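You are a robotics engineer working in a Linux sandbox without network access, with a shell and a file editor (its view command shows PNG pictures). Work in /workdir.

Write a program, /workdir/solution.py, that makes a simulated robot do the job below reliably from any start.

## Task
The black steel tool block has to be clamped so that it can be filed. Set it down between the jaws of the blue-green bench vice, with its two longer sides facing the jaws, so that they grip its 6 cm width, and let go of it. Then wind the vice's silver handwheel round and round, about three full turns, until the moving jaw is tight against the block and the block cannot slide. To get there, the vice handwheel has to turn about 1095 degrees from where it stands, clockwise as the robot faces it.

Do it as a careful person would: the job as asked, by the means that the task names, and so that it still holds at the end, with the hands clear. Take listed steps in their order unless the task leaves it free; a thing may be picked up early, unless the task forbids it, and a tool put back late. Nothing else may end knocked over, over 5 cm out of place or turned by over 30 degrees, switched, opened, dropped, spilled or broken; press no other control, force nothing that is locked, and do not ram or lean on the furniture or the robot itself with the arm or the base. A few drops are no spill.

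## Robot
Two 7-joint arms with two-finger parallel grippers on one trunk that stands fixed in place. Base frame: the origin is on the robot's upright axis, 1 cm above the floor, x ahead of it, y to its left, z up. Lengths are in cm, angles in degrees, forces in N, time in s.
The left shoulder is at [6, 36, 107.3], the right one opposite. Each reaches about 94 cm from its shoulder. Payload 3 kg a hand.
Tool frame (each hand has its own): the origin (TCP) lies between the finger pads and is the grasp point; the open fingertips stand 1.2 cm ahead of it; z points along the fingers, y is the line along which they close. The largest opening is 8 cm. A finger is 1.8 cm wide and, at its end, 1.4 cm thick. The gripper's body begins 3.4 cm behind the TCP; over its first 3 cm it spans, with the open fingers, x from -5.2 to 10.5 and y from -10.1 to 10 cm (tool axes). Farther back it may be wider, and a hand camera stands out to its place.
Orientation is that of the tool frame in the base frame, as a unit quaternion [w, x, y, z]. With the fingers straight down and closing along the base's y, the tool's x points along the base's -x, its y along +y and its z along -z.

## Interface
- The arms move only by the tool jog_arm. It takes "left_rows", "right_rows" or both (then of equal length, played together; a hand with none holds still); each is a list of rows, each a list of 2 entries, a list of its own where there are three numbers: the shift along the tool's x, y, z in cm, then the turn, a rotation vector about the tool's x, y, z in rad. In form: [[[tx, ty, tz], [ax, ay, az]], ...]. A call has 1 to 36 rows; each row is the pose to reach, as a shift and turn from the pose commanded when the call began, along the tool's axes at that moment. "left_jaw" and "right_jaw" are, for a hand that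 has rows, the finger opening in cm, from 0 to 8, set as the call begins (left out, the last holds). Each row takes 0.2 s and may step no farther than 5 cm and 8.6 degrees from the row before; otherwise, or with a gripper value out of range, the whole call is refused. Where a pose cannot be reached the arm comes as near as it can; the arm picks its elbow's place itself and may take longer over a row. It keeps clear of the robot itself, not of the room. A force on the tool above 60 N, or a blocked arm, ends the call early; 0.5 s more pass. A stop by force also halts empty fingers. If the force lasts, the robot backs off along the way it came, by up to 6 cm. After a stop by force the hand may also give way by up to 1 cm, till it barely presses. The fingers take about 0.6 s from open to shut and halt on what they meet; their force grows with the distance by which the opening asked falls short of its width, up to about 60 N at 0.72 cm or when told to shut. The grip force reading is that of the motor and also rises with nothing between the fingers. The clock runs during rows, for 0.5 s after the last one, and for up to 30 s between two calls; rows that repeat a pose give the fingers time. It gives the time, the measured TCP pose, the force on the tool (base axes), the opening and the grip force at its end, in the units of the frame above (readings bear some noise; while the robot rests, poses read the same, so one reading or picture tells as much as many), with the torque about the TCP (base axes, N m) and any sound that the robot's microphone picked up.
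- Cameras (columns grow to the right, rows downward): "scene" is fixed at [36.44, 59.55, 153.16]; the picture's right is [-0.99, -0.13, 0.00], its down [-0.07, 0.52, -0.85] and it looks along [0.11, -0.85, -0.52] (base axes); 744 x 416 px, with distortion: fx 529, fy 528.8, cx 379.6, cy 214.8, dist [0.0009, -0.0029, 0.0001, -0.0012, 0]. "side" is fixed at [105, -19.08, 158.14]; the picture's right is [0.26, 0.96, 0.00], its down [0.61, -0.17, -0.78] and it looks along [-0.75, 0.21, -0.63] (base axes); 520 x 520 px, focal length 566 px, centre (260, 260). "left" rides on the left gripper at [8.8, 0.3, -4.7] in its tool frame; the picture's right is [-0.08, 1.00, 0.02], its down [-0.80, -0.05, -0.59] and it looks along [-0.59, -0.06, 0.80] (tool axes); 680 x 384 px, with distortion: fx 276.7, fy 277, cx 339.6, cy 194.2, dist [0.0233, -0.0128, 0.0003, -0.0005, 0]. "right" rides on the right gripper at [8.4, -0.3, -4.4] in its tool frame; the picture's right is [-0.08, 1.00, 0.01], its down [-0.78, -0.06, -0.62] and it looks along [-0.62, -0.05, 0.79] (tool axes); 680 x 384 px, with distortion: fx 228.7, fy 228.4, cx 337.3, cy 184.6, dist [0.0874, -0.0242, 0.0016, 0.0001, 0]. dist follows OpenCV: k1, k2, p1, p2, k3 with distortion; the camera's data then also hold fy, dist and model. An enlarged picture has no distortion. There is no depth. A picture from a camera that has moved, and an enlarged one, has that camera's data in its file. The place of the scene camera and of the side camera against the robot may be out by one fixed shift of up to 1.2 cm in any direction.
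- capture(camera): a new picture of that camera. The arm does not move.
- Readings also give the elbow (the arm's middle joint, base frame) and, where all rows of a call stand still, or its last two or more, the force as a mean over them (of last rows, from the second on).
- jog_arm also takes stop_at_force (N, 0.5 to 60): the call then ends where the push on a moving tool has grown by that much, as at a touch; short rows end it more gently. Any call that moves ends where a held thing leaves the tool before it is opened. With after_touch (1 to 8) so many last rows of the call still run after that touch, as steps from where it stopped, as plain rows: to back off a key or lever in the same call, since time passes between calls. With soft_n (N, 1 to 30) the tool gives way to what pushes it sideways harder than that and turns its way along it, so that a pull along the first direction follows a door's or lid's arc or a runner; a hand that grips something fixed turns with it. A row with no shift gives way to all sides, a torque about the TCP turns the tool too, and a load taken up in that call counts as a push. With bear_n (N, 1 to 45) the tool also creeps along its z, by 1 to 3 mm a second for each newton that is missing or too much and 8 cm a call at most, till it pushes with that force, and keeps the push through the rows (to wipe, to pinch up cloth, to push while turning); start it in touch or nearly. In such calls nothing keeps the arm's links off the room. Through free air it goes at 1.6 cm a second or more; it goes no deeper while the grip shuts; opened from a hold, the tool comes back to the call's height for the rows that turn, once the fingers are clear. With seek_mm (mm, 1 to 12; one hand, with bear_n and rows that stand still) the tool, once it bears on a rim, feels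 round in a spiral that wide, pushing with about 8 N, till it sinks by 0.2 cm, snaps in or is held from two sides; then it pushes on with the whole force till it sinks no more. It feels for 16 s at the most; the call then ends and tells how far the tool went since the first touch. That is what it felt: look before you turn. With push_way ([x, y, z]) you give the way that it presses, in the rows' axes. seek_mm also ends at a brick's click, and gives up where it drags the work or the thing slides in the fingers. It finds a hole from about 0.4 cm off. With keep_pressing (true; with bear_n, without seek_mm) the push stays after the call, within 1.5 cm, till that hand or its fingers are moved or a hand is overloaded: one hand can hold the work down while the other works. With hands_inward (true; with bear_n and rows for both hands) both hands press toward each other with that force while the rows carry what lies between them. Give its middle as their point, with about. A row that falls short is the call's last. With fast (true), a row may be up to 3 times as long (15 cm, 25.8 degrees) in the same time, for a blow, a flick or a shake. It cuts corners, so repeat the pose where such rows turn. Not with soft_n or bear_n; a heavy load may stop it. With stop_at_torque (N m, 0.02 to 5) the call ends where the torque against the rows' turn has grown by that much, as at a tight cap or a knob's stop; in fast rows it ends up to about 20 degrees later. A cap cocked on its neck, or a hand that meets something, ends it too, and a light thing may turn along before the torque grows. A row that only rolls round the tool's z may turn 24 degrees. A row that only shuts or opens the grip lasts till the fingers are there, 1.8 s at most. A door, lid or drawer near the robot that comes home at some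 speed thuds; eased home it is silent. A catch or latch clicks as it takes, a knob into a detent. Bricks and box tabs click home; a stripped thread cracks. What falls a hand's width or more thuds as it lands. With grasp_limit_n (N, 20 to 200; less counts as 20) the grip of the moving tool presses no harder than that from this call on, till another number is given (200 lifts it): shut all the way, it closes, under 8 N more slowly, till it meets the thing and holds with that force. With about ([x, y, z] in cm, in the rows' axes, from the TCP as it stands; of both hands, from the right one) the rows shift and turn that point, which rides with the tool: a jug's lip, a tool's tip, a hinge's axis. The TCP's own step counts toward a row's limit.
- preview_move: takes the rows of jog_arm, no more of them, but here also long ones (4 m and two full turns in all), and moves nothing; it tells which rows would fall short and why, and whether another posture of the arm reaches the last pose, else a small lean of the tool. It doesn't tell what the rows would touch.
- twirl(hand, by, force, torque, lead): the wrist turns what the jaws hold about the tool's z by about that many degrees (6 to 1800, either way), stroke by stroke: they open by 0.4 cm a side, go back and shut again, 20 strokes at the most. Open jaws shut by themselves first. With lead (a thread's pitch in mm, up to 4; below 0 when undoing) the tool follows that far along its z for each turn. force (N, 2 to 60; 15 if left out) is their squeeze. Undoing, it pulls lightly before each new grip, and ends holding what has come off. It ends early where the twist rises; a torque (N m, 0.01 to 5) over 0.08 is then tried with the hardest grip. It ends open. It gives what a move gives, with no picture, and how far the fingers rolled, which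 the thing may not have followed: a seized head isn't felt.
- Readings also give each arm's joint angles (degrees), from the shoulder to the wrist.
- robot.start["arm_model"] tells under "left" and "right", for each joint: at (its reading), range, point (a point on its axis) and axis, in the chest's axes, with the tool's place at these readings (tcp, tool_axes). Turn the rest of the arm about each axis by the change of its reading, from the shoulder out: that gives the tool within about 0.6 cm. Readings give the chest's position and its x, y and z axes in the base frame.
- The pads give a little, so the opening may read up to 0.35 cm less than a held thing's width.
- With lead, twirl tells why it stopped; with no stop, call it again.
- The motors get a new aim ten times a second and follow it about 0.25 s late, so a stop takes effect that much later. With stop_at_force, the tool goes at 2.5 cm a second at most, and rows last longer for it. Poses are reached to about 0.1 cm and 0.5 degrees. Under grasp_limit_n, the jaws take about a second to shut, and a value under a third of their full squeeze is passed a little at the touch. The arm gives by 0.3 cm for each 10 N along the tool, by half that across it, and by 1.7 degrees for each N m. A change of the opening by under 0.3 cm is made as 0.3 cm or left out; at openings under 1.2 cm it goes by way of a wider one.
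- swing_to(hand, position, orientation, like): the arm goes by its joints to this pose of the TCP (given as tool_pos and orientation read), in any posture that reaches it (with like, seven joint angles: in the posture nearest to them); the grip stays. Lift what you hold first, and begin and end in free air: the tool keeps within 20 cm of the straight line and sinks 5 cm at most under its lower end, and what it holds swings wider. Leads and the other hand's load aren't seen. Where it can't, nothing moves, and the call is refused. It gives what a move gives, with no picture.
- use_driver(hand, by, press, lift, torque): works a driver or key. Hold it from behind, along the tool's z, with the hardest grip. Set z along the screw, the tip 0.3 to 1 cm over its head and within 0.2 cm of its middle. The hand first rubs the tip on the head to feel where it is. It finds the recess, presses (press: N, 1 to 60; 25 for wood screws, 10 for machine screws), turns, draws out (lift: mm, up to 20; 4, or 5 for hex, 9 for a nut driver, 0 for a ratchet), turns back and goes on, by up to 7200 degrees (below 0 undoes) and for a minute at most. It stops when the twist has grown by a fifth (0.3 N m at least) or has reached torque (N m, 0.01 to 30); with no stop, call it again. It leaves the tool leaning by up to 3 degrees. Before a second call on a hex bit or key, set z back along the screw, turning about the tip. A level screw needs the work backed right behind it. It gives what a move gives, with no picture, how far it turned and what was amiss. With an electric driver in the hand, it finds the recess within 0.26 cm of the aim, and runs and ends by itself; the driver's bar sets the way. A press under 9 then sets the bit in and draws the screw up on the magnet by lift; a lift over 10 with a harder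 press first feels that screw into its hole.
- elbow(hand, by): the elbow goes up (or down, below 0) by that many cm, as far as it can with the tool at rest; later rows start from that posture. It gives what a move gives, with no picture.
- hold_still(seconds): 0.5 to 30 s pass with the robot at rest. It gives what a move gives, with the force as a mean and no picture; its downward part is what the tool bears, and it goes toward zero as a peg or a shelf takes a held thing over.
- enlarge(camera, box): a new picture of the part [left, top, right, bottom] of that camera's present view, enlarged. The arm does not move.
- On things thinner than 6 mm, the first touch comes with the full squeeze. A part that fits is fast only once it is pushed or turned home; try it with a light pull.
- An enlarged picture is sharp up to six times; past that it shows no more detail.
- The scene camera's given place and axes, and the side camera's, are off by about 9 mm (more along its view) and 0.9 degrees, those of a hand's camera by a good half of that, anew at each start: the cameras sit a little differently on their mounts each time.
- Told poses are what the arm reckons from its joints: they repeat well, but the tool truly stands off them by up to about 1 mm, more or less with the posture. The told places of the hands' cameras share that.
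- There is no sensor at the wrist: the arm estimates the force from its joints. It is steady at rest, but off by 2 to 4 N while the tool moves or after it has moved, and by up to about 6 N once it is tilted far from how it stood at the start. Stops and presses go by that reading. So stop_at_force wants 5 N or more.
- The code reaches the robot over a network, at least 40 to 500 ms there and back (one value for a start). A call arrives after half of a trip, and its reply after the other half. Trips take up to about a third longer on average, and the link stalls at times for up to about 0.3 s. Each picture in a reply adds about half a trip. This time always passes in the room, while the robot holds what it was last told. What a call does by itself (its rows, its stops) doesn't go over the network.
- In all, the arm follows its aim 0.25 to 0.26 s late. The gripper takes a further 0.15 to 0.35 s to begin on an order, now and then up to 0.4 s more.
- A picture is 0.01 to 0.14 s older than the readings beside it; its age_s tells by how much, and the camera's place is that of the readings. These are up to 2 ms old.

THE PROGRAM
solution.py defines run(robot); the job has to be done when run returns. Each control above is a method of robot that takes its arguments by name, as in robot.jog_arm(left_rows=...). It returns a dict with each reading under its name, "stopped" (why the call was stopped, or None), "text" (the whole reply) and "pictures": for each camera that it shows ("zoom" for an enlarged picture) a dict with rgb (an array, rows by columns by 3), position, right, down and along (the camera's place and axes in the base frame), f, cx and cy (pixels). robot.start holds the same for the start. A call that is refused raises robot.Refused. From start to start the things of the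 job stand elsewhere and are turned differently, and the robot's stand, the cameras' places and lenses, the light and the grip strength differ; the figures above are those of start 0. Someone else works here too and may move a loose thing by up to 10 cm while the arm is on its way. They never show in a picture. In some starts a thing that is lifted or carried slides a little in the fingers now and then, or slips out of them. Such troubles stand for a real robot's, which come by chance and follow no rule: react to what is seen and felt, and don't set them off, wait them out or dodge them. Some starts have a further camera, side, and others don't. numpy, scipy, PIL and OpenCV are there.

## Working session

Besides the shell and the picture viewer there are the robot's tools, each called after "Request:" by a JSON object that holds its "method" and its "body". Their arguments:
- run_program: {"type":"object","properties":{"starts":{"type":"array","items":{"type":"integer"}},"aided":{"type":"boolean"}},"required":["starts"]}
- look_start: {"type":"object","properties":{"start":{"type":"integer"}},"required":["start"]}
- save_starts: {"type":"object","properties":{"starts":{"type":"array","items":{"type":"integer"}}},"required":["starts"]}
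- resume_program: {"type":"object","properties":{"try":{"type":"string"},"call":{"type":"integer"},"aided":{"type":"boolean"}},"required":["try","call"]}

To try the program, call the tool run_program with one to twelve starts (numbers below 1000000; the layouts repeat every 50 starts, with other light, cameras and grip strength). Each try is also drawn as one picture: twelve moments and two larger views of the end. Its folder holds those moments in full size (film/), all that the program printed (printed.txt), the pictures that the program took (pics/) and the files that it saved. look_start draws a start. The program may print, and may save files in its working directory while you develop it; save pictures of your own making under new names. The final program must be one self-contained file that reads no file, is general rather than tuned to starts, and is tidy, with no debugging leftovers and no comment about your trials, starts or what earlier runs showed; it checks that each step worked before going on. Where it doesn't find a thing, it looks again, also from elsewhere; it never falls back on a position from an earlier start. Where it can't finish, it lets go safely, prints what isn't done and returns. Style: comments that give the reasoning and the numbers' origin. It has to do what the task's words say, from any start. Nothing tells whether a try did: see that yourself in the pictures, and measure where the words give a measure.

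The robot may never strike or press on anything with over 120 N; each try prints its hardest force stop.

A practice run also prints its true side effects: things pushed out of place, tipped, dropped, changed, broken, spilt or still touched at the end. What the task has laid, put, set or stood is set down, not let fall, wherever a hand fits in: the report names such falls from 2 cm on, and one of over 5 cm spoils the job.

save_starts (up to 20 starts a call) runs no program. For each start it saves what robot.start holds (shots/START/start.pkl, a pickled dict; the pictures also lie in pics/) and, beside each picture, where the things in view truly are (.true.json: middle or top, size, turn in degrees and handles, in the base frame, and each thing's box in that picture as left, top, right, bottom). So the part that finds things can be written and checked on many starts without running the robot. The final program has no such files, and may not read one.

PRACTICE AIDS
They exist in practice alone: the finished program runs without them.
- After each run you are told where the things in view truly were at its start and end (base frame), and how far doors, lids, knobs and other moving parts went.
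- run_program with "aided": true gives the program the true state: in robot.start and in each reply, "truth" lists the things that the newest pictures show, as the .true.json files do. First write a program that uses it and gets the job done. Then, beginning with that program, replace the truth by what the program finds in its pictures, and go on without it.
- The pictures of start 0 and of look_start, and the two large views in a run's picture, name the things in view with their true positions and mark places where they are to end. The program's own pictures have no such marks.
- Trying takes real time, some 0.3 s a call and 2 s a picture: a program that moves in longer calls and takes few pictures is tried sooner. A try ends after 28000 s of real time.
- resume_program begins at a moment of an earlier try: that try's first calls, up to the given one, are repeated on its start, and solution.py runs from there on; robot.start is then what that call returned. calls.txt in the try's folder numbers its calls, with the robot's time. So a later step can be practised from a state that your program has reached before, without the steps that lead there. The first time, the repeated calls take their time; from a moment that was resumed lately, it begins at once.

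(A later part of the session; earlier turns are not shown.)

```bash
cd /workdir && cat mk.sh && wc -l src/*.py && cat src/a_geom.py src/c_arm.py
```

```text
#!/bin/bash
cd /workdir; cat src/a_geom.py src/b_see.py src/c_arm.py src/d_job.py > solution.py
[ "$1" = final ] || cat dev/log.py >> solution.py
python3 -m py_compile solution.py
  239 src/a_geom.py
  328 src/b_see.py
  254 src/c_arm.py
  483 src/d_job.py
 1304 total
"""Set the black tool block between the jaws of the bench vice and wind the vice tight.

The vice and the block are found by fitting small solid models to the pictures. The same fit
finds how each camera sits on its mount, which is what makes it good to a millimetre or two.
The robot may stand askew, so arms and hand directions are chosen with a model of the arms.
Lengths are in cm, angles in degrees, forces in N. A pose is (position, rotation matrix).
"""
import itertools

import cv2
import numpy as np
from scipy import ndimage
from scipy.spatial import ConvexHull
from scipy.spatial.transform import Rotation

UP = np.array([0.0, 0.0, 1.0])
DOWN = np.diag([-1.0, 1.0, -1.0])  # fingers down, closing along y, camera toward the robot


class Setback(Exception):
    """A step did not work; the message says what was seen or felt."""


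# ------------------------------------------------------------------ geometry

def turn(vector):
    """Rotation matrix (or a stack of them) for a rotation vector in degrees."""
    return Rotation.from_rotvec(np.radians(vector)).as_matrix()


def turn_vector(matrix):
    return np.degrees(Rotation.from_matrix(matrix).as_rotvec())


def rot_x(angle):
    return turn([angle, 0, 0])


def rot_y(angle):
    return turn([0, angle, 0])


def rot_z(angle):
    return turn([0, 0, angle])


def wrap(angle, period=360):
    return (angle + period / 2) % period - period / 2


def bearing(vector):
    return np.degrees(np.arctan2(vector[1], vector[0]))


def length(vectors):
    return np.linalg.norm(vectors, axis=-1)


def grid(*axes):
    """Every combination of the given coordinates, one per row."""
    return np.stack(np.meshgrid(*axes, indexing="ij"), -1).reshape(-1, len(axes)).astype(float)


def box_distance(points, low, high):
    """Signed distance from points to an axis-parallel box."""
    beyond = np.maximum(np.subtract(low, points), np.subtract(points, high))
    return length(np.maximum(beyond, 0)) + np.minimum(beyond.max(-1), 0)


def box(low, high, chamfer=0.0):
    """Corners of a box with chamfered edges."""
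    middle, half = np.add(low, high) / 2, np.subtract(high, low) / 2
    signs = grid((-1, 1), (-1, 1), (-1, 1))
    corners = [middle + signs * (half - chamfer * (1 - axis)) for axis in np.eye(3)]
    return np.vstack(corners if chamfer else corners[:1])


def prism(start, end, radius, sides):
    """Corners of a prism whose axis runs along x or z, with one corner toward y."""
    axis = np.subtract(end, start) / length(np.subtract(end, start))
    ring = turn(np.outer(np.arange(sides) * 360 / sides, axis)) @ [0, radius, 0]
    return np.vstack([ring + start, ring + end])


class Shape:
    """A union of convex solids, each given as (corners, marked).

    A marked solid has the look that sets the thing off from its surroundings: a high value in
    the map of a View that `cue` names. Only the wiring of faces and edges is kept here; the
    methods take the corners where they stand now.
    """

    def __init__(self, cue, solids):
        self.cue = cue
        self.corners = np.vstack([points for points, _ in solids])
        self.solid = np.repeat(np.arange(len(solids)), [len(points) for points, _ in solids])
        self.marked = np.array([int(marked) for _, marked in solids] + [0])  # last: no solid
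        faces, edges, self.first_faces = [], [], []
        for index, (points, _) in enumerate(solids):
            offset = np.searchsorted(self.solid, index)
            hull = ConvexHull(points)
            planes = hull.equations
            # The hull comes as triangles; those in one plane make one face.
            leader = np.argmax(np.abs(planes[:, None] - planes).max(-1) < 1e-6, 1)
            leaders, face = np.unique(leader, return_inverse=True)
            face = face + len(faces)
            self.first_faces.append(len(faces))
            for k in leaders:
                a, b, c = points[hull.simplices[k]]
                outward = np.cross(b - a, c - a) @ planes[k, :3] > 0
                faces.append(hull.simplices[k][::1 if outward else -1] + offset)
            for k, corner in itertools.product(range(len(face)), range(3)):
                other = face[hull.neighbors[k, corner]]
                if face[k] < other:
                    edges.append([*np.delete(hull.simplices[k], corner) + offset, face[k], other])
        self.faces, self.edges = np.array(faces), np.array(edges)

    def planes(self, corners):
        a, b, c = corners[self.faces].transpose(1, 0, 2)
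        normals = np.cross(b - a, c - a)
        normals /= length(normals)[:, None]
        return normals, np.sum(normals * a, 1)

    def cast(self, corners, eye, points):
        """For rays from the eye through the points: how far along each first meets a solid
        (1 is at the point), and which solid that is (-1 for none)."""
        normals, offsets = self.planes(corners)
        slope = (points - eye) @ normals.T + 1e-12
        along = (offsets - normals @ eye) / slope
        enter = np.maximum.reduceat(np.where(slope < 0, along, 0), self.first_faces, 1)
        leave = np.minimum.reduceat(np.where(slope > 0, along, np.inf), self.first_faces, 1)
        enter[enter > leave - 1e-4] = np.inf
        return enter.min(1), np.where(np.isfinite(enter.min(1)), enter.argmin(1), -1)

    def edge_samples(self, corners, eye):
        """Points every 4 mm on the outlines and sharp creases that show from the eye, each as
        its edge's two corners and its share of the way between them."""
        normals, offsets = self.planes(corners)
        facing = (normals @ eye > offsets)[self.edges[:, 2:]].sum(1)
        sharp = np.sum(normals[self.edges[:, 2]] * normals[self.edges[:, 3]], 1) < 0.75
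        edges = self.edges[(facing == 1) | ((facing == 2) & sharp)]
        counts = np.ceil(length(corners[edges[:, 0]] - corners[edges[:, 1]]) / 0.4).astype(int)
        share = np.concatenate([(np.arange(n) + 0.5) / n for n in counts])[:, None]
        a, b = np.repeat(edges[:, :2], counts, 0).T
        shown = self.cast(corners, eye, between(corners, a, b, share))[0] > 0.998
        return a[shown], b[shown], share[shown]


def between(corners, a, b, share):
    return corners[a] + share * (corners[b] - corners[a])


# ------------------------------------------------------------------ the things
# Sizes were measured by triangulation in close pictures, for a block 6 cm wide. The whole
# workplace comes up to 8 % larger or smaller, so one scale is fitted along with the vice.

# Vice frame: origin on the bench under the middle of the open gap, x along the screw and away
# from the handwheel, z up.
BED, JAW_TOP, HALF_GAP, SCREW_HEIGHT = 5.6, 8.8, 3.9, 7.3
WHEEL_FACE, PEG_END, PEG_RADIUS, CRANK = -15.55, -20.1, 1.0, 3.6
PITCH = 0.6  # the task's three turns close the gap from 7.8 to 6 cm
VICE = Shape("teal", [
    (prism((PEG_END, 0, SCREW_HEIGHT), (WHEEL_FACE, 0, SCREW_HEIGHT), PEG_RADIUS, 16), False),
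    (box((-7.7, -6, 5.8), (-4.4, 6, JAW_TOP), 0.5), True),  # moving jaw
    (box((-4.4, -5.9, 5.7), (-HALF_GAP, 5.9, 8.7)), False),  # its black plate
    (box((4.4, -6, 5), (12.3, 6, JAW_TOP), 0.6), True),  # fixed jaw
    (box((HALF_GAP, -5.9, 5.7), (4.4, 5.9, 8.7)), False),  # its black plate
    (box((-12.7, -6.5, 0), (12.3, 6.5, 5), 0.6), True),  # base
    (box((-9.6, -4.8, 5), (4.2, 4.8, BED)), False),  # steel bed
    (box((-12.7, -3, 5), (-10.15, 3, 9.5), 0.5), True),  # the screw's bearing
    (prism((WHEEL_FACE, 0, SCREW_HEIGHT), (-14.3, 0, SCREW_HEIGHT), 5, 32), False),  # wheel
    (prism((-14.3, 0, SCREW_HEIGHT), (-12.7, 0, SCREW_HEIGHT), 1.2, 12), False),  # hub
    (prism((-10.15, 0, SCREW_HEIGHT), (-5, 0, SCREW_HEIGHT), 0.75, 12), False),  # screw
    (prism((9.3, 4, JAW_TOP), (9.3, 4, 8.95), 0.6, 12), False),  # two bolt heads
    (prism((9.3, -4, JAW_TOP), (9.3, -4, 8.95), 0.6, 12), False),
])
PEG_CORNERS, SLIDING_CORNERS = VICE.solid == 0, np.isin(VICE.solid, (1, 2))

# What an arm has to stay out of, as boxes in the vice frame; the vice is bolted to the bench.
ROOM = [
    ((-12.7, -6.5, 0), (12.3, 6.5, BED)),  # vice base
    ((-7.7, -6, 0), (12.3, 6, JAW_TOP)),  # jaws
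    ((-14.3, -3, 0), (-7.7, 3, 9.5)),  # bearing and screw
    ((PEG_END, -5, 2.3), (-14.3, 5, 12.3)),  # handwheel, with the peg at any angle
    ((-1.8, -1.8, 0), (2.7, 1.8, 11.6)),  # the block's boss, once it is in the vice
    ((-14, -13, -95), (50, 150, 0)),  # bench
    ((-13, 6.5, 0), (50, 150, 4.2)),  # the layer in which hand tools lie on it
    ((8, 42, 0), (50, 95, 30)),  # wire wheel machine
    ((-12, -100, -95), (60, -21.5, 47)),  # blast cabinet
]

# Block frame: origin in the middle of its foot, x along the longer sides. An eight-sided boss
# stands on the body, with corners on both axes, and two bright pins lie on one diagonal.
HALF_LENGTH, HALF_WIDTH, BODY_TOP, BOSS_TOP, BOSS_RADIUS = 3.5, 3.0, 3.5, 6.0, 1.8
BOSS_FLATS = 2 * BOSS_RADIUS * np.cos(np.pi / 8)
SLACK = 2 * (HALF_GAP - HALF_WIDTH)  # how far the moving jaw goes till it clamps
PINS = np.array([[2.5, 2.0, 3.65], [-2.5, -2.0, 3.65]])
BLOCK = Shape("dark", [
    (box((-HALF_LENGTH, -HALF_WIDTH, 0), (HALF_LENGTH, HALF_WIDTH, BODY_TOP), 0.4), True),
    (np.vstack([prism(BODY_TOP * UP, (BOSS_TOP - 0.15) * UP, BOSS_RADIUS, 8),
                prism(BODY_TOP * UP, BOSS_TOP * UP, BOSS_RADIUS - 0.15, 8)]), True),  # chamfered
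    *[(prism(pin - 0.15 * UP, pin, 0.4, 12), False) for pin in PINS],
])


class Vice:
    """The vice as it stands, from the values x, y, z, yaw, scale, wheel (the peg's angle,
    clockwise from the top) and travel (how far the moving jaw is in)."""

    def __init__(self, values):
        self.values = np.array(values, float)
        self.origin = self.values[:3]
        self.yaw, self.scale, self.wheel, self.travel = self.values[3:]
        self.axes = rot_z(self.yaw)

    def at(self, local):
        return self.origin + self.scale * np.asarray(local, float) @ self.axes.T

    def local(self, points):
        return (points - self.origin) @ self.axes / self.scale

    def wound(self, wheel, travel):
        return Vice([*self.values[:5], wheel, travel])

    def corners(self):
        local = VICE.corners.copy()
        local[PEG_CORNERS] += rot_x(self.wheel) @ (CRANK * UP)
        local[SLIDING_CORNERS, 0] += self.travel
        return self.at(local)

    def room_distance(self, points):
        local = self.local(points)
        return self.scale * np.min([box_distance(local, *limits) for limits in ROOM], 0)


def block_corners(pose, scale):
    return pose[0] + scale * BLOCK.corners @ pose[1].T


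# ------------------------------------------------------------------ the arms

# Points on the hand in the tool frame: the body, the lump on its -x side, the camera on its
# stalk, and the outsides of the fingers as they stand open round the boss.
HAND = np.vstack([grid((-2.5, 0, 2.5), np.linspace(-10.1, 10.1, 11), (-3.4, -7, -10.5)),
                  grid([-5.2], (-2.5, 0, 2.5), (-3.4, -7.5)),
                  grid((7, 11.5), (-2, 2), (-3.4, -8)),
                  grid([0], (-4.4, 4.4), [-0.5]), grid([0], (-5.5, 5.5), [-2.5])])
# Balls (place in the tool frame, radius) round the wrist and the hand.
WRIST_BALLS = np.array([(0, 0, -25, 5.5), (0, 0, -18, 5), (0, 0, -12, 5), (0, 7, -7, 3.5),
                        (0, -7, -7, 3.5), (9, 0, -6, 2.5)])
SHELF = (-21, -50, 0), (14.5, 50, 74)  # the trunk's shelf, which carries the arms
COLUMN_RADIUS = 7.5  # of an arm between the shelf and its shoulder


def rotate(matrices, vectors):
    return np.einsum("...ij,...j->...i", matrices, vectors)


def angle_about(axis, a, b):
    """The turn about the axis that takes a toward b."""
    return np.degrees(np.arctan2(np.cross(a, b) @ axis, np.sum(a * b, -1) - (a @ axis) * (b @ axis)))


def two_turns(outer, inner, a, b, branch):
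    """Turns about two axes, square to each other, that take a to b, and whether they exist."""
    along_outer, along_inner = b @ outer, a @ inner
    rest = np.sum(a * a, -1) - along_outer ** 2 - along_inner ** 2
    halfway = (np.outer(along_outer, outer) + np.outer(along_inner, inner)
               + np.outer(branch * np.sqrt(np.abs(rest)), np.cross(outer, inner)))
    return angle_about(outer, halfway, b), angle_about(inner, a, halfway), rest >= 0


def hand_axes(yaw, pitch):
    """The hand pointing down, leant about its closing line (above 0 the camera rises), then
    turned about the upright."""
    return rot_z(yaw) @ rot_y(pitch) @ DOWN


def hand_clearance(pose, vice):
    """The least distance from the hand and wrist to the room."""
    position, axes = pose
    wrist = vice.room_distance(position + WRIST_BALLS[:3, :3] @ axes.T) - WRIST_BALLS[:3, 3]
    return min(vice.room_distance(position + HAND @ axes.T).min(), wrist.min())


def raised(pose, height):
    return pose[0] + height * UP, pose[1]


def backed(pose, distance):
    return pose[0] - distance * pose[1][:, 2], pose[1]


class Linkage:
    """One arm's joints, from robot.start["arm_model"]: which postures reach a pose, how easily."""

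    def __init__(self, start, hand):
        model = start["arm_model"][hand]
        chest, origin = np.array(start["chest axes"]), np.array(start["chest position"])
        self.rest = np.array(model["at"])
        self.low, self.high = np.array(model["range"]).T
        self.points = origin + np.array(model["point"]) @ chest
        self.axes = np.array(model["axis"]) @ chest
        self.axes /= length(self.axes)[:, None]
        self.tcp = origin + np.array(model["tcp"]) @ chest
        self.tool = (np.array(model["tool_axes"]) @ chest).T
        self.shoulder = self.points[0]

    def postures(self, pose):
        """All postures that reach the pose, with the last joint in steps of 4 degrees. That
        joint fixes the wrist; the wrist's distance gives the elbow, and the rest follows."""
        def spin(joint, angles):
            return turn(np.outer(angles, self.axes[joint]))

        last, wrist_branch, shoulder_branch = grid(
            np.arange(self.low[6] + 2, self.high[6], 4), (1, -1), (1, -1)).T
        shoulder, elbow, wrist, flange = self.points[[0, 3, 4, 6]]
        d7 = last - self.rest[6]
        whole = pose[1] @ self.tool.T
        six = whole @ spin(6, -d7)
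        goal = pose[0] + whole @ (flange - self.tcp) + six @ (wrist - flange)
        upper, fore = length(shoulder - elbow), length(wrist - elbow)
        cosine = (upper ** 2 + fore ** 2 - length(goal - shoulder) ** 2) / (2 * upper * fore)
        bend = angle_about(self.axes[3], shoulder - elbow, wrist - elbow)
        d4 = np.sign(bend) * np.degrees(np.arccos(np.clip(cosine, -1, 1))) - bend
        d5, d6, wrist_ok = two_turns(
            self.axes[4], self.axes[5], rotate(six.transpose(0, 2, 1), shoulder - goal),
            (shoulder - elbow) @ spin(3, d4) + elbow - wrist, wrist_branch)
        three = six @ spin(5, -d6) @ spin(4, -d5) @ spin(3, -d4)
        d1, d2, shoulder_ok = two_turns(
            self.axes[0], self.axes[1], np.tile(self.axes[2], (len(d7), 1)), three @ self.axes[2],
            shoulder_branch)
        d3 = angle_about(self.axes[2], self.axes[3],
                         spin(1, -d2) @ spin(0, -d1) @ three @ self.axes[3])
        middle = (self.low + self.high) / 2
        joints = middle + wrap(self.rest + np.c_[d1, d2, d3, d4, d5, d6, d7] - middle)
        in_range = np.all((joints > self.low) & (joints < self.high), 1)
        return joints[(np.abs(cosine) < 1) & wrist_ok & shoulder_ok & in_range]

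    def balls(self, joints):
        """Centres (per posture) and radii of balls that cover the arm; five for the elbow and
        forearm, then WRIST_BALLS."""
        forearm = (self.points[3] - self.points[4]) @ self.axes[4] * self.axes[4]
        centres = np.vstack([self.points[3], self.points[4] + np.outer((0.9, 0.6, 0.3, 0), forearm),
                             self.tcp + WRIST_BALLS[:, :3] @ self.tool.T])
        centres = np.tile(centres, (len(joints), 1, 1))
        for joint in range(6, -1, -1):
            spin = turn(np.outer(joints[:, joint] - self.rest[joint], self.axes[joint]))
            moved = centres[:, 5 if joint > 3 else 0:]
            moved[:] = self.points[joint] + rotate(spin[:, None], moved - self.points[joint])
        return centres, np.r_[7.5, 6.5, 6.5, 7, 7, WRIST_BALLS[:, 3]]

    def ease(self, pose, vice):
        """How easily the pose is held (1 with room to spare in every way, 0 only just, below 0
        not at all), and in which posture."""
        joints = self.postures(pose)
        if not len(joints):
            return -1.0, self.rest
        centres, radii = self.balls(joints)
        own = [box_distance(centres, *SHELF)]
        for shoulder in (self.shoulder, self.shoulder * [1, -1, 1]):
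            own.append(box_distance(centres, shoulder * [1, 1, 0], shoulder) - COLUMN_RADIUS)
        spare = [np.minimum(joints - self.low, self.high - joints).min(1) / 25,
                 (joints[:, 3] - 27) / 30,  # the elbow's offsets make 27 degrees the full stretch
                 (np.min(own, 0) - radii).min(1) / 5,
                 (vice.room_distance(centres[:, :5]) - radii[:5]).min(1) / 8]
        # Straight moves from the usual elbow-up posture don't lead to much rolled links.
        rolled = np.abs(joints[:, [2, 4]]) / 100
        ease = np.minimum(np.min(spare, 0), 1) * (1 - 0.1 * np.sum(rolled ** 3, 1))
        return ease.max(), joints[ease.argmax()]


class Arm:
    """Moves one hand through poses in the base frame."""

    def __init__(self, robot, hand):
        self.robot, self.hand = robot, hand
        self.side = 1 if hand == "left" else -1
        self.linkage = Linkage(robot.start, hand)
        self.reply = robot.start
        self.pose = self.measured  # the commanded pose, which rows are reckoned from
        self.calibrated = False  # whether its camera's mounting error is known
        picture = robot.start["pictures"][hand]
        self.camera = (picture["position"] - self.pose[0]) @ self.pose[1]
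        # A line of sight a little over the picture's middle, clear of the fingers.
        self.sight = (np.array(picture["along"]) - 0.15 * np.array(picture["down"])) @ self.pose[1]

    @property
    def measured(self):
        return tool_pose(self.reply, self.hand)

    def reading(self, name):
        return np.array(self.reply[f"{self.hand}_{name}"])

    def rows(self, poses):
        position, axes = self.pose
        rows, last = [], np.zeros(3)
        for goal, goal_axes in poses:
            vector = turn_vector(axes.T @ goal_axes)
            if length(vector - last) > 180:  # past half a turn, keep counting the same way round
                vector *= 1 - 360 / length(vector)
            rows.append([((goal - position) @ axes).tolist(), np.radians(vector).tolist()])
            last = vector
        return {self.hand + "_rows": rows}

    def follow(self, poses, jaw=None, **options):
        """Pass through the poses, a row each. False if the move was stopped or fell short."""
        if jaw is not None:
            options[self.hand + "_jaw"] = float(jaw)
        for first in range(0, len(poses), 36):
            part = poses[first:first + 36]
            self.reply = self.robot.jog_arm(**self.rows(part), **options)
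            if self.reply["stopped"] or "out of reach" in self.reply["text"]:
                self.pose = self.measured
                return False
            self.pose = part[-1]
        return True

    def can_follow(self, path, then):
        """Ask the robot about a path, thinned out to fit one call, and the poses that follow."""
        poses = [*path[::-1][::len(path) // (36 - len(then)) + 1][::-1], *then]
        return "fall short" not in self.robot.preview_move(**self.rows(poses))["text"]

    def lean_and_yaw(self, pose, last_joint):
        """Split an orientation into a lean from straight down and a yaw. The yaw is counted as
        the last joint counts it, so that no turn goes through that joint's stop."""
        position, axes = pose
        lean = np.cross(-UP, axes[:, 2])
        lean *= np.degrees(np.arctan2(length(lean), -axes[2, 2])) / max(length(lean), 1e-9)
        expected = bearing(position - self.linkage.shoulder) + self.side * last_joint
        return lean, expected + wrap(bearing(turn(-lean) @ -axes[:, 0]) - expected)

    def path(self, goal, via, step, last_joint=None):
        """Rows from here through the points `via` to the goal, turning evenly on the way: the
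        shorter way round, or else the way that brings the last joint near to `last_joint`."""
        lean, yaw = self.lean_and_yaw(self.pose, self.reading("joint angles")[6])
        end_lean, end_yaw = self.lean_and_yaw(goal, last_joint or 0)
        if last_joint is None:
            end_yaw = yaw + wrap(end_yaw - yaw)
        # The lean swings round with the yaw if it then changes less: a load stays level so.
        swing = min((0, end_yaw - yaw), key=lambda angle: length(rot_z(angle) @ lean - end_lean))
        change = rot_z(-swing) @ end_lean - lean
        points = np.array([self.pose[0], *via, goal[0]])
        gone = np.r_[0, np.cumsum(length(np.diff(points, axis=0)) + 1e-6)]
        count = int(max(gone[-1] / step, (length(change) + abs(end_yaw - yaw)) / 8)) + 1
        return [(np.array([np.interp(share * gone[-1], gone, axis) for axis in points.T]),
                 turn(rot_z(share * swing) @ (lean + share * change))
                 @ hand_axes(yaw + share * (end_yaw - yaw), 0))
                for share in np.arange(1, count + 1) / count]

    def move(self, goal, step=2.0, **options):
        return self.follow(self.path(goal, [], step), **options)

    def grip(self, opening, **options):
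        """Set the fingers and give the opening that they come to."""
        self.follow([self.pose], jaw=opening, **options)
        return float(self.reading("gripper_width"))

    def travel(self, goal, vice, step=3.0, then=(), **options):
        """Go to a pose through free air: straight if that is clear and within reach, else by
        the shortest detour (higher, back from the bench, or away from the cabinet) that is.
        The way decides the arm's posture, so it must also suit the poses that come `then`."""
        here, there = self.pose[0], goal[0]
        shifts = grid((0, -10, -22), (0, 10, 22), (0, 8, 18))[1:] @ vice.axes.T
        detours = [[]] + [[here + share * (there - here) + shift]
                          for shift in shifts for share in (0, 0.5, 1)]
        detours.sort(key=lambda via: length(np.diff([here, *via, there], axis=0)).sum())
        needed = min(3, hand_clearance(self.pose, vice) - 0.2, hand_clearance(goal, vice) - 0.2)
        last_joint = self.linkage.ease(goal, vice)[1][6]
        paths = (self.path(goal, via, step, way) for via in detours for way in (last_joint, None))
        clear = (path for path in paths if all(hand_clearance(p, vice) > needed for p in path))
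        for path in itertools.islice(clear, 24):
            if self.can_follow(path, then):
                # The repeated pose lets the arm settle before a picture is taken.
                if not self.follow(path + path[-1:], **options):
                    reason = self.reply["stopped"] or "out of reach"
                    raise Setback(f"the {self.hand} arm did not get through ({reason})")
                return
        raise Setback(f"the {self.hand} arm has no clear way to {np.round(there)}")

    def view_pose(self, target, swivel, pitch, vice):
        """A pose from which the camera sees the target 25 cm off, as near as is easy to the one
        with this pitch that is swivelled so far outward from the arm's own direction."""
        ahead = bearing(target - self.linkage.shoulder)
        options = []
        for yaw, lean in grid(swivel + np.array([0, -20, 20, -40, 40]), range(pitch, -46, -15)):
            axes = hand_axes(ahead + self.side * yaw, lean)
            pose = target - axes @ (self.camera + 25 * self.sight), axes
            ease = min(self.linkage.ease(pose, vice)[0], hand_clearance(pose, vice) / 6, 0.7)
            options.append((ease - 0.003 * (abs(yaw - swivel) + abs(lean - pitch)), pose))
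        return max(options, key=lambda option: option[0])[1]
```

```bash
cd /workdir && cat src/d_job.py
```

```text
# ------------------------------------------------------------------ the job

LIFT = JAW_TOP + 1.2  # the height over the bench at which the block's foot is carried
RESTING = [1, 1, 0.1, 0.2, 0.2, 8]  # how unsure a standing block's pose is: shifts, then turns
HANGING = [0.3, 0.3, 0.5, 3, 3, 3]  # the same for one in the fingers
OFF_WHEEL = 9  # so far from the screw's axis, the fingers are 3 cm clear of the peg's circle
PEG_GRIP = -18.4  # where the peg is held: the pads are wholly on it, the hand clears the wheel
# Close views of the vice, as (swivel, pitch) of the hand. They differ in both, for only a turning
# hand tells its camera's mounting error from the vice's place.
SURVEY = ((-45, 0), (55, 0), (0, 25))
STIFFNESS = 30  # N for each cm that the arm gives
TIGHT = 43  # push on the peg that counts as tight: a firm hand, yet under the robot's 60 N stop


def boss_grasp(block, facet, pitch, scale):
    """The hand closing on two flats of the boss, with the fingertips 3 mm over the body. Held
    there, the fingers stay above the vice's jaws."""
    tip = 1.2 * np.cos(np.radians(pitch)) + 0.9 * abs(np.sin(np.radians(pitch)))
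    foot, axes = block
    return (foot + (scale * BODY_TOP + 0.3 + tip) * axes[:, 2],
            axes @ hand_axes(22.5 + 45 * facet, pitch))


def peg_grasp(vice, wheel, roll, lean, offset=0.0):
    """The hand on the peg at this angle of the wheel. It leans off the screw's axis by `lean`,
    toward the side `roll` degrees clockwise from the top, and stands `offset` to that side.
    Its closing line is square to the screw, and its camera is on the side away from the wheel."""
    across = rot_x(wheel) @ (CRANK * UP) + rot_x(roll) @ (offset * UP)
    along = PEG_GRIP - 0.04 * max(lean - 45, 0)  # more lean brings the hand's body to the wheel
    return (vice.at(across + [along, 0, SCREW_HEIGHT]),
            vice.axes @ rot_x(roll) @ hand_axes(0, lean - 90))


class Stroke:
    """The part of a turn that is cranked with one grip, from the angle `wheel` on.

    The peg is fixed in the wheel, so between the pads of a hand that doesn't turn it rolls along
    the pad that presses harder. Counted from the hand's side of the wheel, it changes pads about
    55 degrees into each half turn, where friction takes over the push. The hand rolls with it, or
    the two would wedge. Three strokes to a half turn keep the roll within 30 degrees, 5 mm, of
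    the pads' middle.
    """

    def __init__(self, vice, wheel, roll, lean):
        self.vice, self.begin, self.roll, self.lean = vice, wheel, roll, lean
        soonest = wheel + 12  # a shorter rest joins the next stroke
        self.end = soonest + min((roll + end - soonest) % 180 for end in (30, 105, 150))
        rolled = self.rolled(np.arange(wheel, self.end))
        self.middle = (rolled.max() + rolled.min()) / 2

    def rolled(self, wheel):
        return -PEG_RADIUS * np.radians(np.abs(wrap(wheel - self.roll - 55)))

    def pose(self, wheel):
        return peg_grasp(self.vice, wheel, self.roll, self.lean, self.rolled(wheel) - self.middle)

    def heading(self, wheel):
        ahead = self.pose(wheel + 1)[0] - self.pose(wheel)[0]
        return ahead / length(ahead)

    def wheel_at(self, position):
        """The wheel's angle, told from where the hand truly is."""
        return min(np.arange(self.begin - 10, self.end + 20),
                   key=lambda wheel: length(self.pose(wheel)[0] - position))


class Job:
    def __init__(self, robot):
        self.robot = robot
        self.arms = [Arm(robot, hand) for hand in HANDS]
        self.mounts = {camera: np.zeros(6) for camera in robot.start["pictures"]}
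        self.vice = None
        self.vice_views = []  # the pictures that the vice is fitted to
        self.wheel_views = []  # those of them taken since the wheel was last touched
        self.arm = None  # the arm at work
        self.loaded = False  # whether the block has been set down between the jaws
        self.tried = []  # the plans so far; after a setback, others are preferred

    def do(self):
        """Load the vice and wind it. After a setback, go on from what is then seen."""
        self.locate_vice()
        views = self.vice_views
        for _ in range(10):
            try:
                if not self.loaded:
                    self.load(self.locate_block(views or self.look_round()))
                self.wind()
                return
            except (Setback, self.robot.Refused) as setback:
                print(f"Looking again, since {setback}.")
                views = None
        raise Setback("there were too many setbacks")

    # ---- looking

    def look(self, camera):
        picture = self.robot.capture(camera=camera)["pictures"][camera]
        return View(camera, picture, self.mounts[camera], self.arms[camera == "right"].reply)

    def look_round(self):
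        return [self.look(camera) for camera in self.mounts]

    def look_at(self, target, swivel=0, pitch=15):
        """Take a close picture of a point of the vice frame with the hand at work."""
        arm = self.arm
        arm.travel(arm.view_pose(self.vice.at(target), swivel, pitch, self.vice), self.vice, jaw=8)
        return self.look(arm.hand)

    def locate_vice(self):
        """Find the vice in the first pictures, or else after swivelling the hands in place."""
        start = self.robot.start
        views = [View(c, picture, self.mounts[c], start) for c, picture in start["pictures"].items()]
        self.vice = find_vice(views)
        for swivel in (-40, 80):
            if self.vice is None:
                for arm in self.arms:
                    arm.move((arm.pose[0] + [-4, 0, 2], rot_z(swivel) @ arm.pose[1]), stop_at_force=20)
                views += self.look_round()
                self.vice = find_vice(views)
        if self.vice is None:
            raise Setback("the vice was not found")
        self.vice_views, self.wheel_views = views, views.copy()
        self.vice = read_wheel_and_jaw(views, self.vice)

    def survey(self, target):
        """Take close views of a point of the vice, fit the vice and the camera anew, and give
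        the views. One that can't be had is left out."""
        views = []
        for swivel, pitch in SURVEY:
            try:
                view = self.look_at(target, swivel, pitch)
            except Setback:
                continue
            self.vice_views.append(view)
            self.wheel_views.append(view)
            self.vice = fit_vice(self.vice_views, self.vice, (14, 9, 6, 4, 3, 2))
            views.append(view)
        fixed = ~(PEG_CORNERS | SLIDING_CORNERS)
        views = [v for v in views if agreement([v], VICE, self.vice.corners(), part=fixed) > SEEN]
        if len(views) < 2:
            raise Setback(f"the {self.arm.hand} camera got no good views of the vice")
        self.arm.calibrated = True
        return views

    def locate_block(self, views):
        """Find the block in these pictures, or else from several places over the bench."""
        spots = spot_block(views, self.vice)
        if spots and spots[0][1] > 1.2:  # as good as a clear sight from two cameras
            return spots[0][0]
        for target, swivel in (((0, 3, 6), 40), ((-2, 16, 3), 0), ((-2, 28, 3), -40),
                               ((0, 3, 6), -30), ((8, 18, 3), 20), ((-4, 16, 3), 60)):
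            arm = self.arm or self.arms[0]
            try:
                self.take_over(arm, [arm.view_pose(self.vice.at(target), swivel, 15, self.vice)])
                if not arm.calibrated:
                    self.survey((-4, 0, 7))
                view = self.look_at(target, swivel)
            except Setback:
                continue
            block = self.see_block([view], self.seat(False), *[pose for pose, _ in spots[:2]])
            if block is not None:
                return block
        raise Setback("no upright block was seen on the bench or in the vice")

    def see_block(self, views, *expected):
        """The block's pose in close pictures: near a place where it is expected, or else
        elsewhere. None if it doesn't show."""
        fits = [fit_block(views, pose, self.vice, RESTING) for pose in expected]
        if max(share for _, share in fits) < SEEN + 0.1:  # in doubt, let other places compete
            fits += [fit_block(views, pose, self.vice, RESTING)
                     for pose, _ in spot_block(views, self.vice)]
        block, share = max(fits, key=lambda fitted: fitted[1])
        return block if share > SEEN else None

    # ---- sharing the room between the arms

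    def take_over(self, arm, poses):
        """Put an arm to work at these poses and round the vice: the other one makes room."""
        views = [arm.view_pose(self.vice.at((-7, 0, 8)), *angles, self.vice) for angles in SURVEY]
        postures = [arm.linkage.ease(pose, self.vice)[1] for pose in views + poses]
        self.park(self.arms[arm is self.arms[0]], *arm.linkage.balls(np.array(postures)))
        self.arm = arm

    def park(self, arm, centres, radii):
        """Swing an idle arm about its shoulder, no farther than leaves 12 cm to these balls."""
        def gap(joints):
            own, own_radii = arm.linkage.balls(joints[None])
            return (length(centres[:, :, None] - own[0]) - radii[:, None] - own_radii).min()

        if gap(arm.reading("joint angles")) > 12:
            return
        options = []
        for outward, reach, height in grid(range(-30, 106, 15), (33, 45), (20, 35, 48)):
            yaw = arm.side * outward
            pose = arm.linkage.shoulder + rot_z(yaw) @ [reach, 0, height], hand_axes(yaw, 0)
            ease, joints = arm.linkage.ease(pose, self.vice)
            merit = min(2 * ease, gap(joints) / 12, hand_clearance(pose, self.vice) / 8, 1)
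            options.append((merit - 0.002 * length(pose[0] - arm.pose[0]), pose))
        arm.travel(max(options, key=lambda option: option[0])[1], self.vice, step=4)

    # ---- putting the block into the vice

    def seat(self, flipped):
        """The block's pose in the middle of the gap, longer sides to the jaws."""
        vice = self.vice
        return vice.at((vice.travel / 2, 0, BED)), rot_z(vice.yaw + (-90 if flipped else 90))

    def is_seated(self, block):
        """On the bed, wholly between the jaws, and so nearly square that they will align it."""
        x, y, z = self.vice.local(block[0])
        square = abs(askew(block, self.seat(False))) < 8
        return square and abs(x) < 1.4 and abs(y) < 1.3 and abs(z - BED) < 0.6

    def load(self, block):
        """Bring the block from where it stands into the vice, and let go of it."""
        arm, facet, pitch, flipped = self.plan_carry(block)
        self.tried.append((arm, facet))
        ends = [boss_grasp(place, facet, pitch, self.vice.scale)
                for place in (block, self.seat(flipped))]
        place = self.vice.local(block[0])  # calibrating moves the block along with the vice
        home = None
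        try:
            self.take_over(arm, ends + [raised(pose, LIFT) for pose in ends])
            if not arm.calibrated:
                self.survey((-4, 0, 7))
            block = self.pick_up((self.vice.at(place), block[1]), facet, pitch)
            home = arm.pose
            self.carry(block, flipped)
            home, self.loaded = None, True
        finally:
            self.let_go(arm, home)

    def plan_carry(self, block):
        """Choose the arm, the boss's facet, the hand's pitch and the way round for the block
        that leave most to spare at both ends, with little lean and little turning."""
        vice, options = self.vice, []
        for arm, pitch in itertools.product(self.arms, (0, -12, 15, 30, 45)):
            def rate(place, facet):
                pose = boss_grasp(place, facet, pitch, vice.scale)
                low, joints = arm.linkage.ease(pose, vice)
                rise = (LIFT - vice.local(place[0])[2]) * vice.scale
                high = arm.linkage.ease(raised(pose, rise), vice)[0]
                return min(low, high, hand_clearance(pose, vice), 0.85), joints[6]

            picks = [rate(block, facet) for facet in range(8)]
            puts = [rate(self.seat(False), facet) for facet in range(8)]
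            now = arm.reading("joint angles")[6]
            for facet, flipped in itertools.product(range(8), (False, True)):
                (pick_ease, begin), (put_ease, end) = picks[facet], puts[(facet + 4 * flipped) % 8]
                cost = 0.004 * abs(pitch) + 0.001 * abs(end - begin) + 0.0005 * abs(begin - now)
                merit = min(pick_ease, put_ease) * (1 - cost + 0.2 * (arm is self.arm))
                merit *= 0.7 ** self.tried.count((arm, facet))
                options.append((merit, (arm, facet, pitch, flipped)))
        merit, plan = max(options, key=lambda option: option[0])
        if merit <= 0:
            raise Setback("neither arm reaches both the block and the vice")
        return plan

    def pick_up(self, block, facet, pitch):
        """Take the block by its boss and give its pose as gripped. It is looked at at each stage
        of the way down, since someone may move it meanwhile."""
        arm, scale = self.arm, self.vice.scale

        def look_again(leeway):
            seen = self.see_block([self.look(arm.hand)], block)
            if seen is None or not alike(seen, block, leeway):
                raise Setback("the block is not where it was")
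            return seen[0], rot_z(askew(seen, block)) @ block[1]

        arm.travel(raised(boss_grasp(block, facet, pitch, scale), LIFT), self.vice, jaw=8)
        block = look_again(2.5)
        # At 4 cm the fingertips are over the boss; they pass it with 1.3 cm to spare a side.
        for height, step, leeway in ((4, 2.0, 1.0), (0, 0.5, 0.5)):
            if not arm.move(raised(boss_grasp(block, facet, pitch, scale), height), step,
                            jaw=BOSS_FLATS * scale + 2.6, stop_at_force=12):
                raise Setback("the hand was stopped on its way down to the block")
            block = look_again(leeway)
        arm.grip(0, grasp_limit_n=200)
        self.check_grip()
        return block

    def holds_block(self, arm):
        # The pads give by up to 0.35 cm; over the corners the boss is 0.3 cm wider.
        fits = abs(arm.reading("gripper_width") - BOSS_FLATS * self.vice.scale) < 0.45
        return fits and arm.reading("gripper_force") > 10  # fingers that press give 20 N at least

    def check_grip(self):
        if not self.holds_block(self.arm):
            raise Setback("the block is not between the fingers")

    def carry(self, block, flipped):
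        """Lift the gripped block, bring it over the gap and lower it till the bed bears it."""
        arm, vice = self.arm, self.vice
        seat = self.seat(flipped)

        def hand_for(goal):
            return goal[0] - goal[1] @ grip[1].T @ grip[0], goal[1] @ grip[1].T

        def held():
            position, axes = arm.measured
            return position + axes @ grip[0], axes @ grip[1]

        def grip_on(pose):
            position, axes = arm.measured
            return (pose[0] - position) @ axes, axes.T @ pose[1]

        grip = grip_on(block)
        _, aside, floor = vice.local(block[0])
        arm.move(raised(arm.pose, (LIFT - floor) * vice.scale), 1.5)
        self.check_grip()
        # It is turned square beside the vice (its end clears the base from y = 10 on) and comes
        # in along the gap, so that it never hangs over the jaws.
        for y in (min(aside, 11), 0):
            arm.travel(hand_for((vice.at((0, y, LIFT)), seat[1])), vice, step=2)
            self.check_grip()
        # The block may have slid in the fingers: see how it hangs, and aim with that.
        hanging, share = fit_block([self.look(arm.hand)], held(), vice, HANGING)
        if share > SEEN:
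            grip = grip_on(hanging)
        arm.move(hand_for(raised(seat, (LIFT - BED) * vice.scale)))
        self.check_grip()
        if arm.move(hand_for(raised(seat, 0.7)), 0.5, stop_at_force=9):
            arm.move(hand_for(raised(seat, -1)), 0.15, stop_at_force=9)
        self.check_grip()
        if held()[0][2] - seat[0][2] > 1.5:  # half the height of the jaws
            raise Setback("the block met something above the bed")

    def let_go(self, arm, home):
        """Open the hand and raise it. A block that isn't borne yet first goes back to where the
        hand took it (`home`)."""
        vice = self.vice
        if home is not None and self.holds_block(arm):
            height = vice.at((0, 0, LIFT + BOSS_TOP))[2]
            arm.move(raised(arm.pose, height - arm.pose[0][2]))
            arm.move(raised(home, height - home[0][2]))
            arm.move(raised(home, -1), 0.3, stop_at_force=9)
        arm.grip(BOSS_FLATS * vice.scale + 2.6)
        rise = (LIFT + BOSS_TOP + 2 - vice.local(arm.pose[0])[2]) * vice.scale
        if rise > 0:
            arm.move(raised(arm.pose, rise))

    # ---- winding

    def wind(self):
        """Crank the handwheel till it is tight, let go, and see that the moving jaw stands at
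        the block, so that it was the block that stopped it."""
        arm, roll, lean = self.approach_wheel()
        self.wheel_views = []
        try:
            if not arm.move(peg_grasp(self.vice, self.vice.wheel, roll, lean), 0.5, stop_at_force=15):
                raise Setback("the hand was stopped on its way to the peg")
            self.crank(roll, lean)
        finally:
            self.leave_wheel(roll)
        self.inspect_vice()
        if abs(self.vice.travel - SLACK) > PITCH / 3:
            raise Setback("the moving jaw does not stand at the block")

    def leave_wheel(self, roll):
        arm, side = self.arm, rot_x(roll) @ UP
        arm.move(arm.measured)  # take the push off first
        arm.grip(4.5)
        place = self.vice.local(arm.pose[0])
        way = (OFF_WHEEL - (place - SCREW_HEIGHT * UP) @ side) * side
        arm.move((self.vice.at(place + way), arm.pose[1]), 1.0)

    def inspect_vice(self):
        """See how wheel and jaw stand, and that the block is between the jaws."""
        views = self.survey((-10, 0, 8))
        self.vice = read_wheel_and_jaw(self.wheel_views, self.vice)
        block = self.see_block(views, self.seat(False))
        if block is None or not self.is_seated(block):
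            self.loaded = self.vice.travel > SLACK / 3  # only an open vice can be loaded anew
            raise Setback("the block is not seen in its place between the jaws")

    def plan_winding(self):
        """Ways (arm, roll, lean) to hold the peg all round its circle, easiest first. From the
        top is best: a pad then pushes the peg squarely as the vice comes tight."""
        options = []
        for plan in itertools.product(self.arms, range(-120, 121, 30), (45, 30, 60)):
            arm, roll, lean = plan
            ease = min(arm.linkage.ease(peg_grasp(self.vice, wheel, roll, lean), self.vice)[0]
                       for wheel in range(0, 360, 60))
            cost = 0.003 * abs(roll) + 0.01 * abs(lean - 45)
            options.append((ease * (1 - cost) * 0.7 ** self.tried.count(plan), plan))
        options.sort(key=lambda option: -option[0])
        best_arm = options[0][1][0]
        options.sort(key=lambda option: option[1][0] is not best_arm)  # change arms only once
        return [plan for merit, plan in options if merit > 0]

    def approach_wheel(self):
        """Bring an open hand beside the wheel, in line with the peg, in the first way that the
        robot finds possible all round."""
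        def poses(roll, lean):
            """Beside the wheel, and then round the peg's circle with 1 cm more to either side."""
            angles = self.vice.wheel + np.arange(0, 361, 30)
            toward = np.cos(np.radians(angles - roll))
            return [peg_grasp(self.vice, angle, roll, lean, offset) for angle, offset in
                    [(angles[0], OFF_WHEEL - CRANK * toward[0]), *zip(angles, toward)]]

        inspected = False
        for arm, roll, lean in self.plan_winding():
            self.tried.append((arm, roll, lean))
            if not inspected or arm is not self.arm:
                self.take_over(arm, poses(roll, lean)[::3])
                self.inspect_vice()
                inspected = True
            beside, *circle = poses(roll, lean)
            try:
                arm.travel(beside, self.vice, step=2, then=circle, jaw=4.5)
            except Setback:
                continue
            if arm.can_follow([], circle):  # asked again, from the posture that it truly came to
                return arm, roll, lean
        raise Setback("no hand can follow the handwheel's peg")

    def crank(self, roll, lean):
        """Wind briskly while the jaw runs free, and then by feel till the vice is tight."""
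        vice = self.vice
        wheel, free = vice.wheel, True
        near = wheel + 360 * (SLACK - vice.travel - 0.06) / PITCH  # the jaw is seen to 0.6 mm
        while wheel < near + 240:
            stroke = Stroke(vice, wheel, roll, lean)
            if free and wheel < near - 12:
                self.grip_peg(stroke, 20)  # the lightest grip there is, for the pads brake the peg
                wheel, free = self.sweep(stroke, min(stroke.end, near))
            else:
                # Where no pad lies square to the peg's way, friction has to carry the push.
                squeeze = 22 + 18 * np.sin(np.radians(wheel + 30 - roll)) ** 2
                wheel, free = self.press_on(stroke, self.grip_peg(stroke, squeeze))
                if not free:
                    return
        raise Setback("the handwheel did not come tight")

    def grip_peg(self, stroke, force):
        """Grip the peg anew for a stroke. Give the force that the arm read while it was free."""
        arm = self.arm
        arm.follow([arm.measured], jaw=2 * PEG_RADIUS * self.vice.scale + 1.2)
        if not arm.move(stroke.pose(stroke.begin)):
            raise Setback("the hand did not get to its place on the peg")
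        idle = arm.reading("force")
        arm.grip(0, grasp_limit_n=float(force))
        self.check_peg()
        return idle

    def check_peg(self):
        if abs(self.arm.reading("gripper_width") - 2 * PEG_RADIUS * self.vice.scale) > 0.4:
            raise Setback("the peg is not between the fingers")

    def sweep(self, stroke, end):
        """Crank to the angle `end`. Give the angle reached, and whether the wheel ran freely.
        The arm gives by 0.5 cm under the pads' drag, so it aims 7 degrees beyond."""
        angles = np.linspace(stroke.begin, end + 7, int((end - stroke.begin) / 7) + 3)[1:]
        free = self.arm.follow([stroke.pose(wheel) for wheel in angles], stop_at_force=35)
        self.check_peg()
        wheel = stroke.wheel_at(self.arm.measured[0])
        return wheel, free and wheel > end - 12

    def press_on(self, stroke, idle):
        """Push the peg on in small steps and read the force at rest, since a stop by force would
        back the hand off and undo the wheel. Give the angle reached, and whether it is still free."""
        arm, wheel, push, across = self.arm, stroke.begin, 0, 0
        while wheel < stroke.end - 4 and push < TIGHT:
            heading = stroke.heading(wheel)
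            step = np.clip((TIGHT + 2 - push) / STIFFNESS, 0.1, 0.3) * heading
            # Giving way to half of the force across the peg's way keeps that small.
            if not arm.move((arm.pose[0] + step + across / (2 * STIFFNESS), arm.pose[1])):
                raise Setback("the hand was stopped while it tightened")
            self.check_peg()
            wheel, felt = stroke.wheel_at(arm.measured[0]), arm.reading("force") - idle
            push = -felt @ heading
            across = felt + push * heading
        return wheel, push < TIGHT


def run(robot):
    job = Job(robot)
    try:
        job.do()
        print("The block is clamped in the vice.")
    except (Setback, robot.Refused) as reason:
        undone = "clamping the block" if job.loaded else "putting the block in and clamping it"
        print(f"Not done: {undone}, because {reason}.")
```

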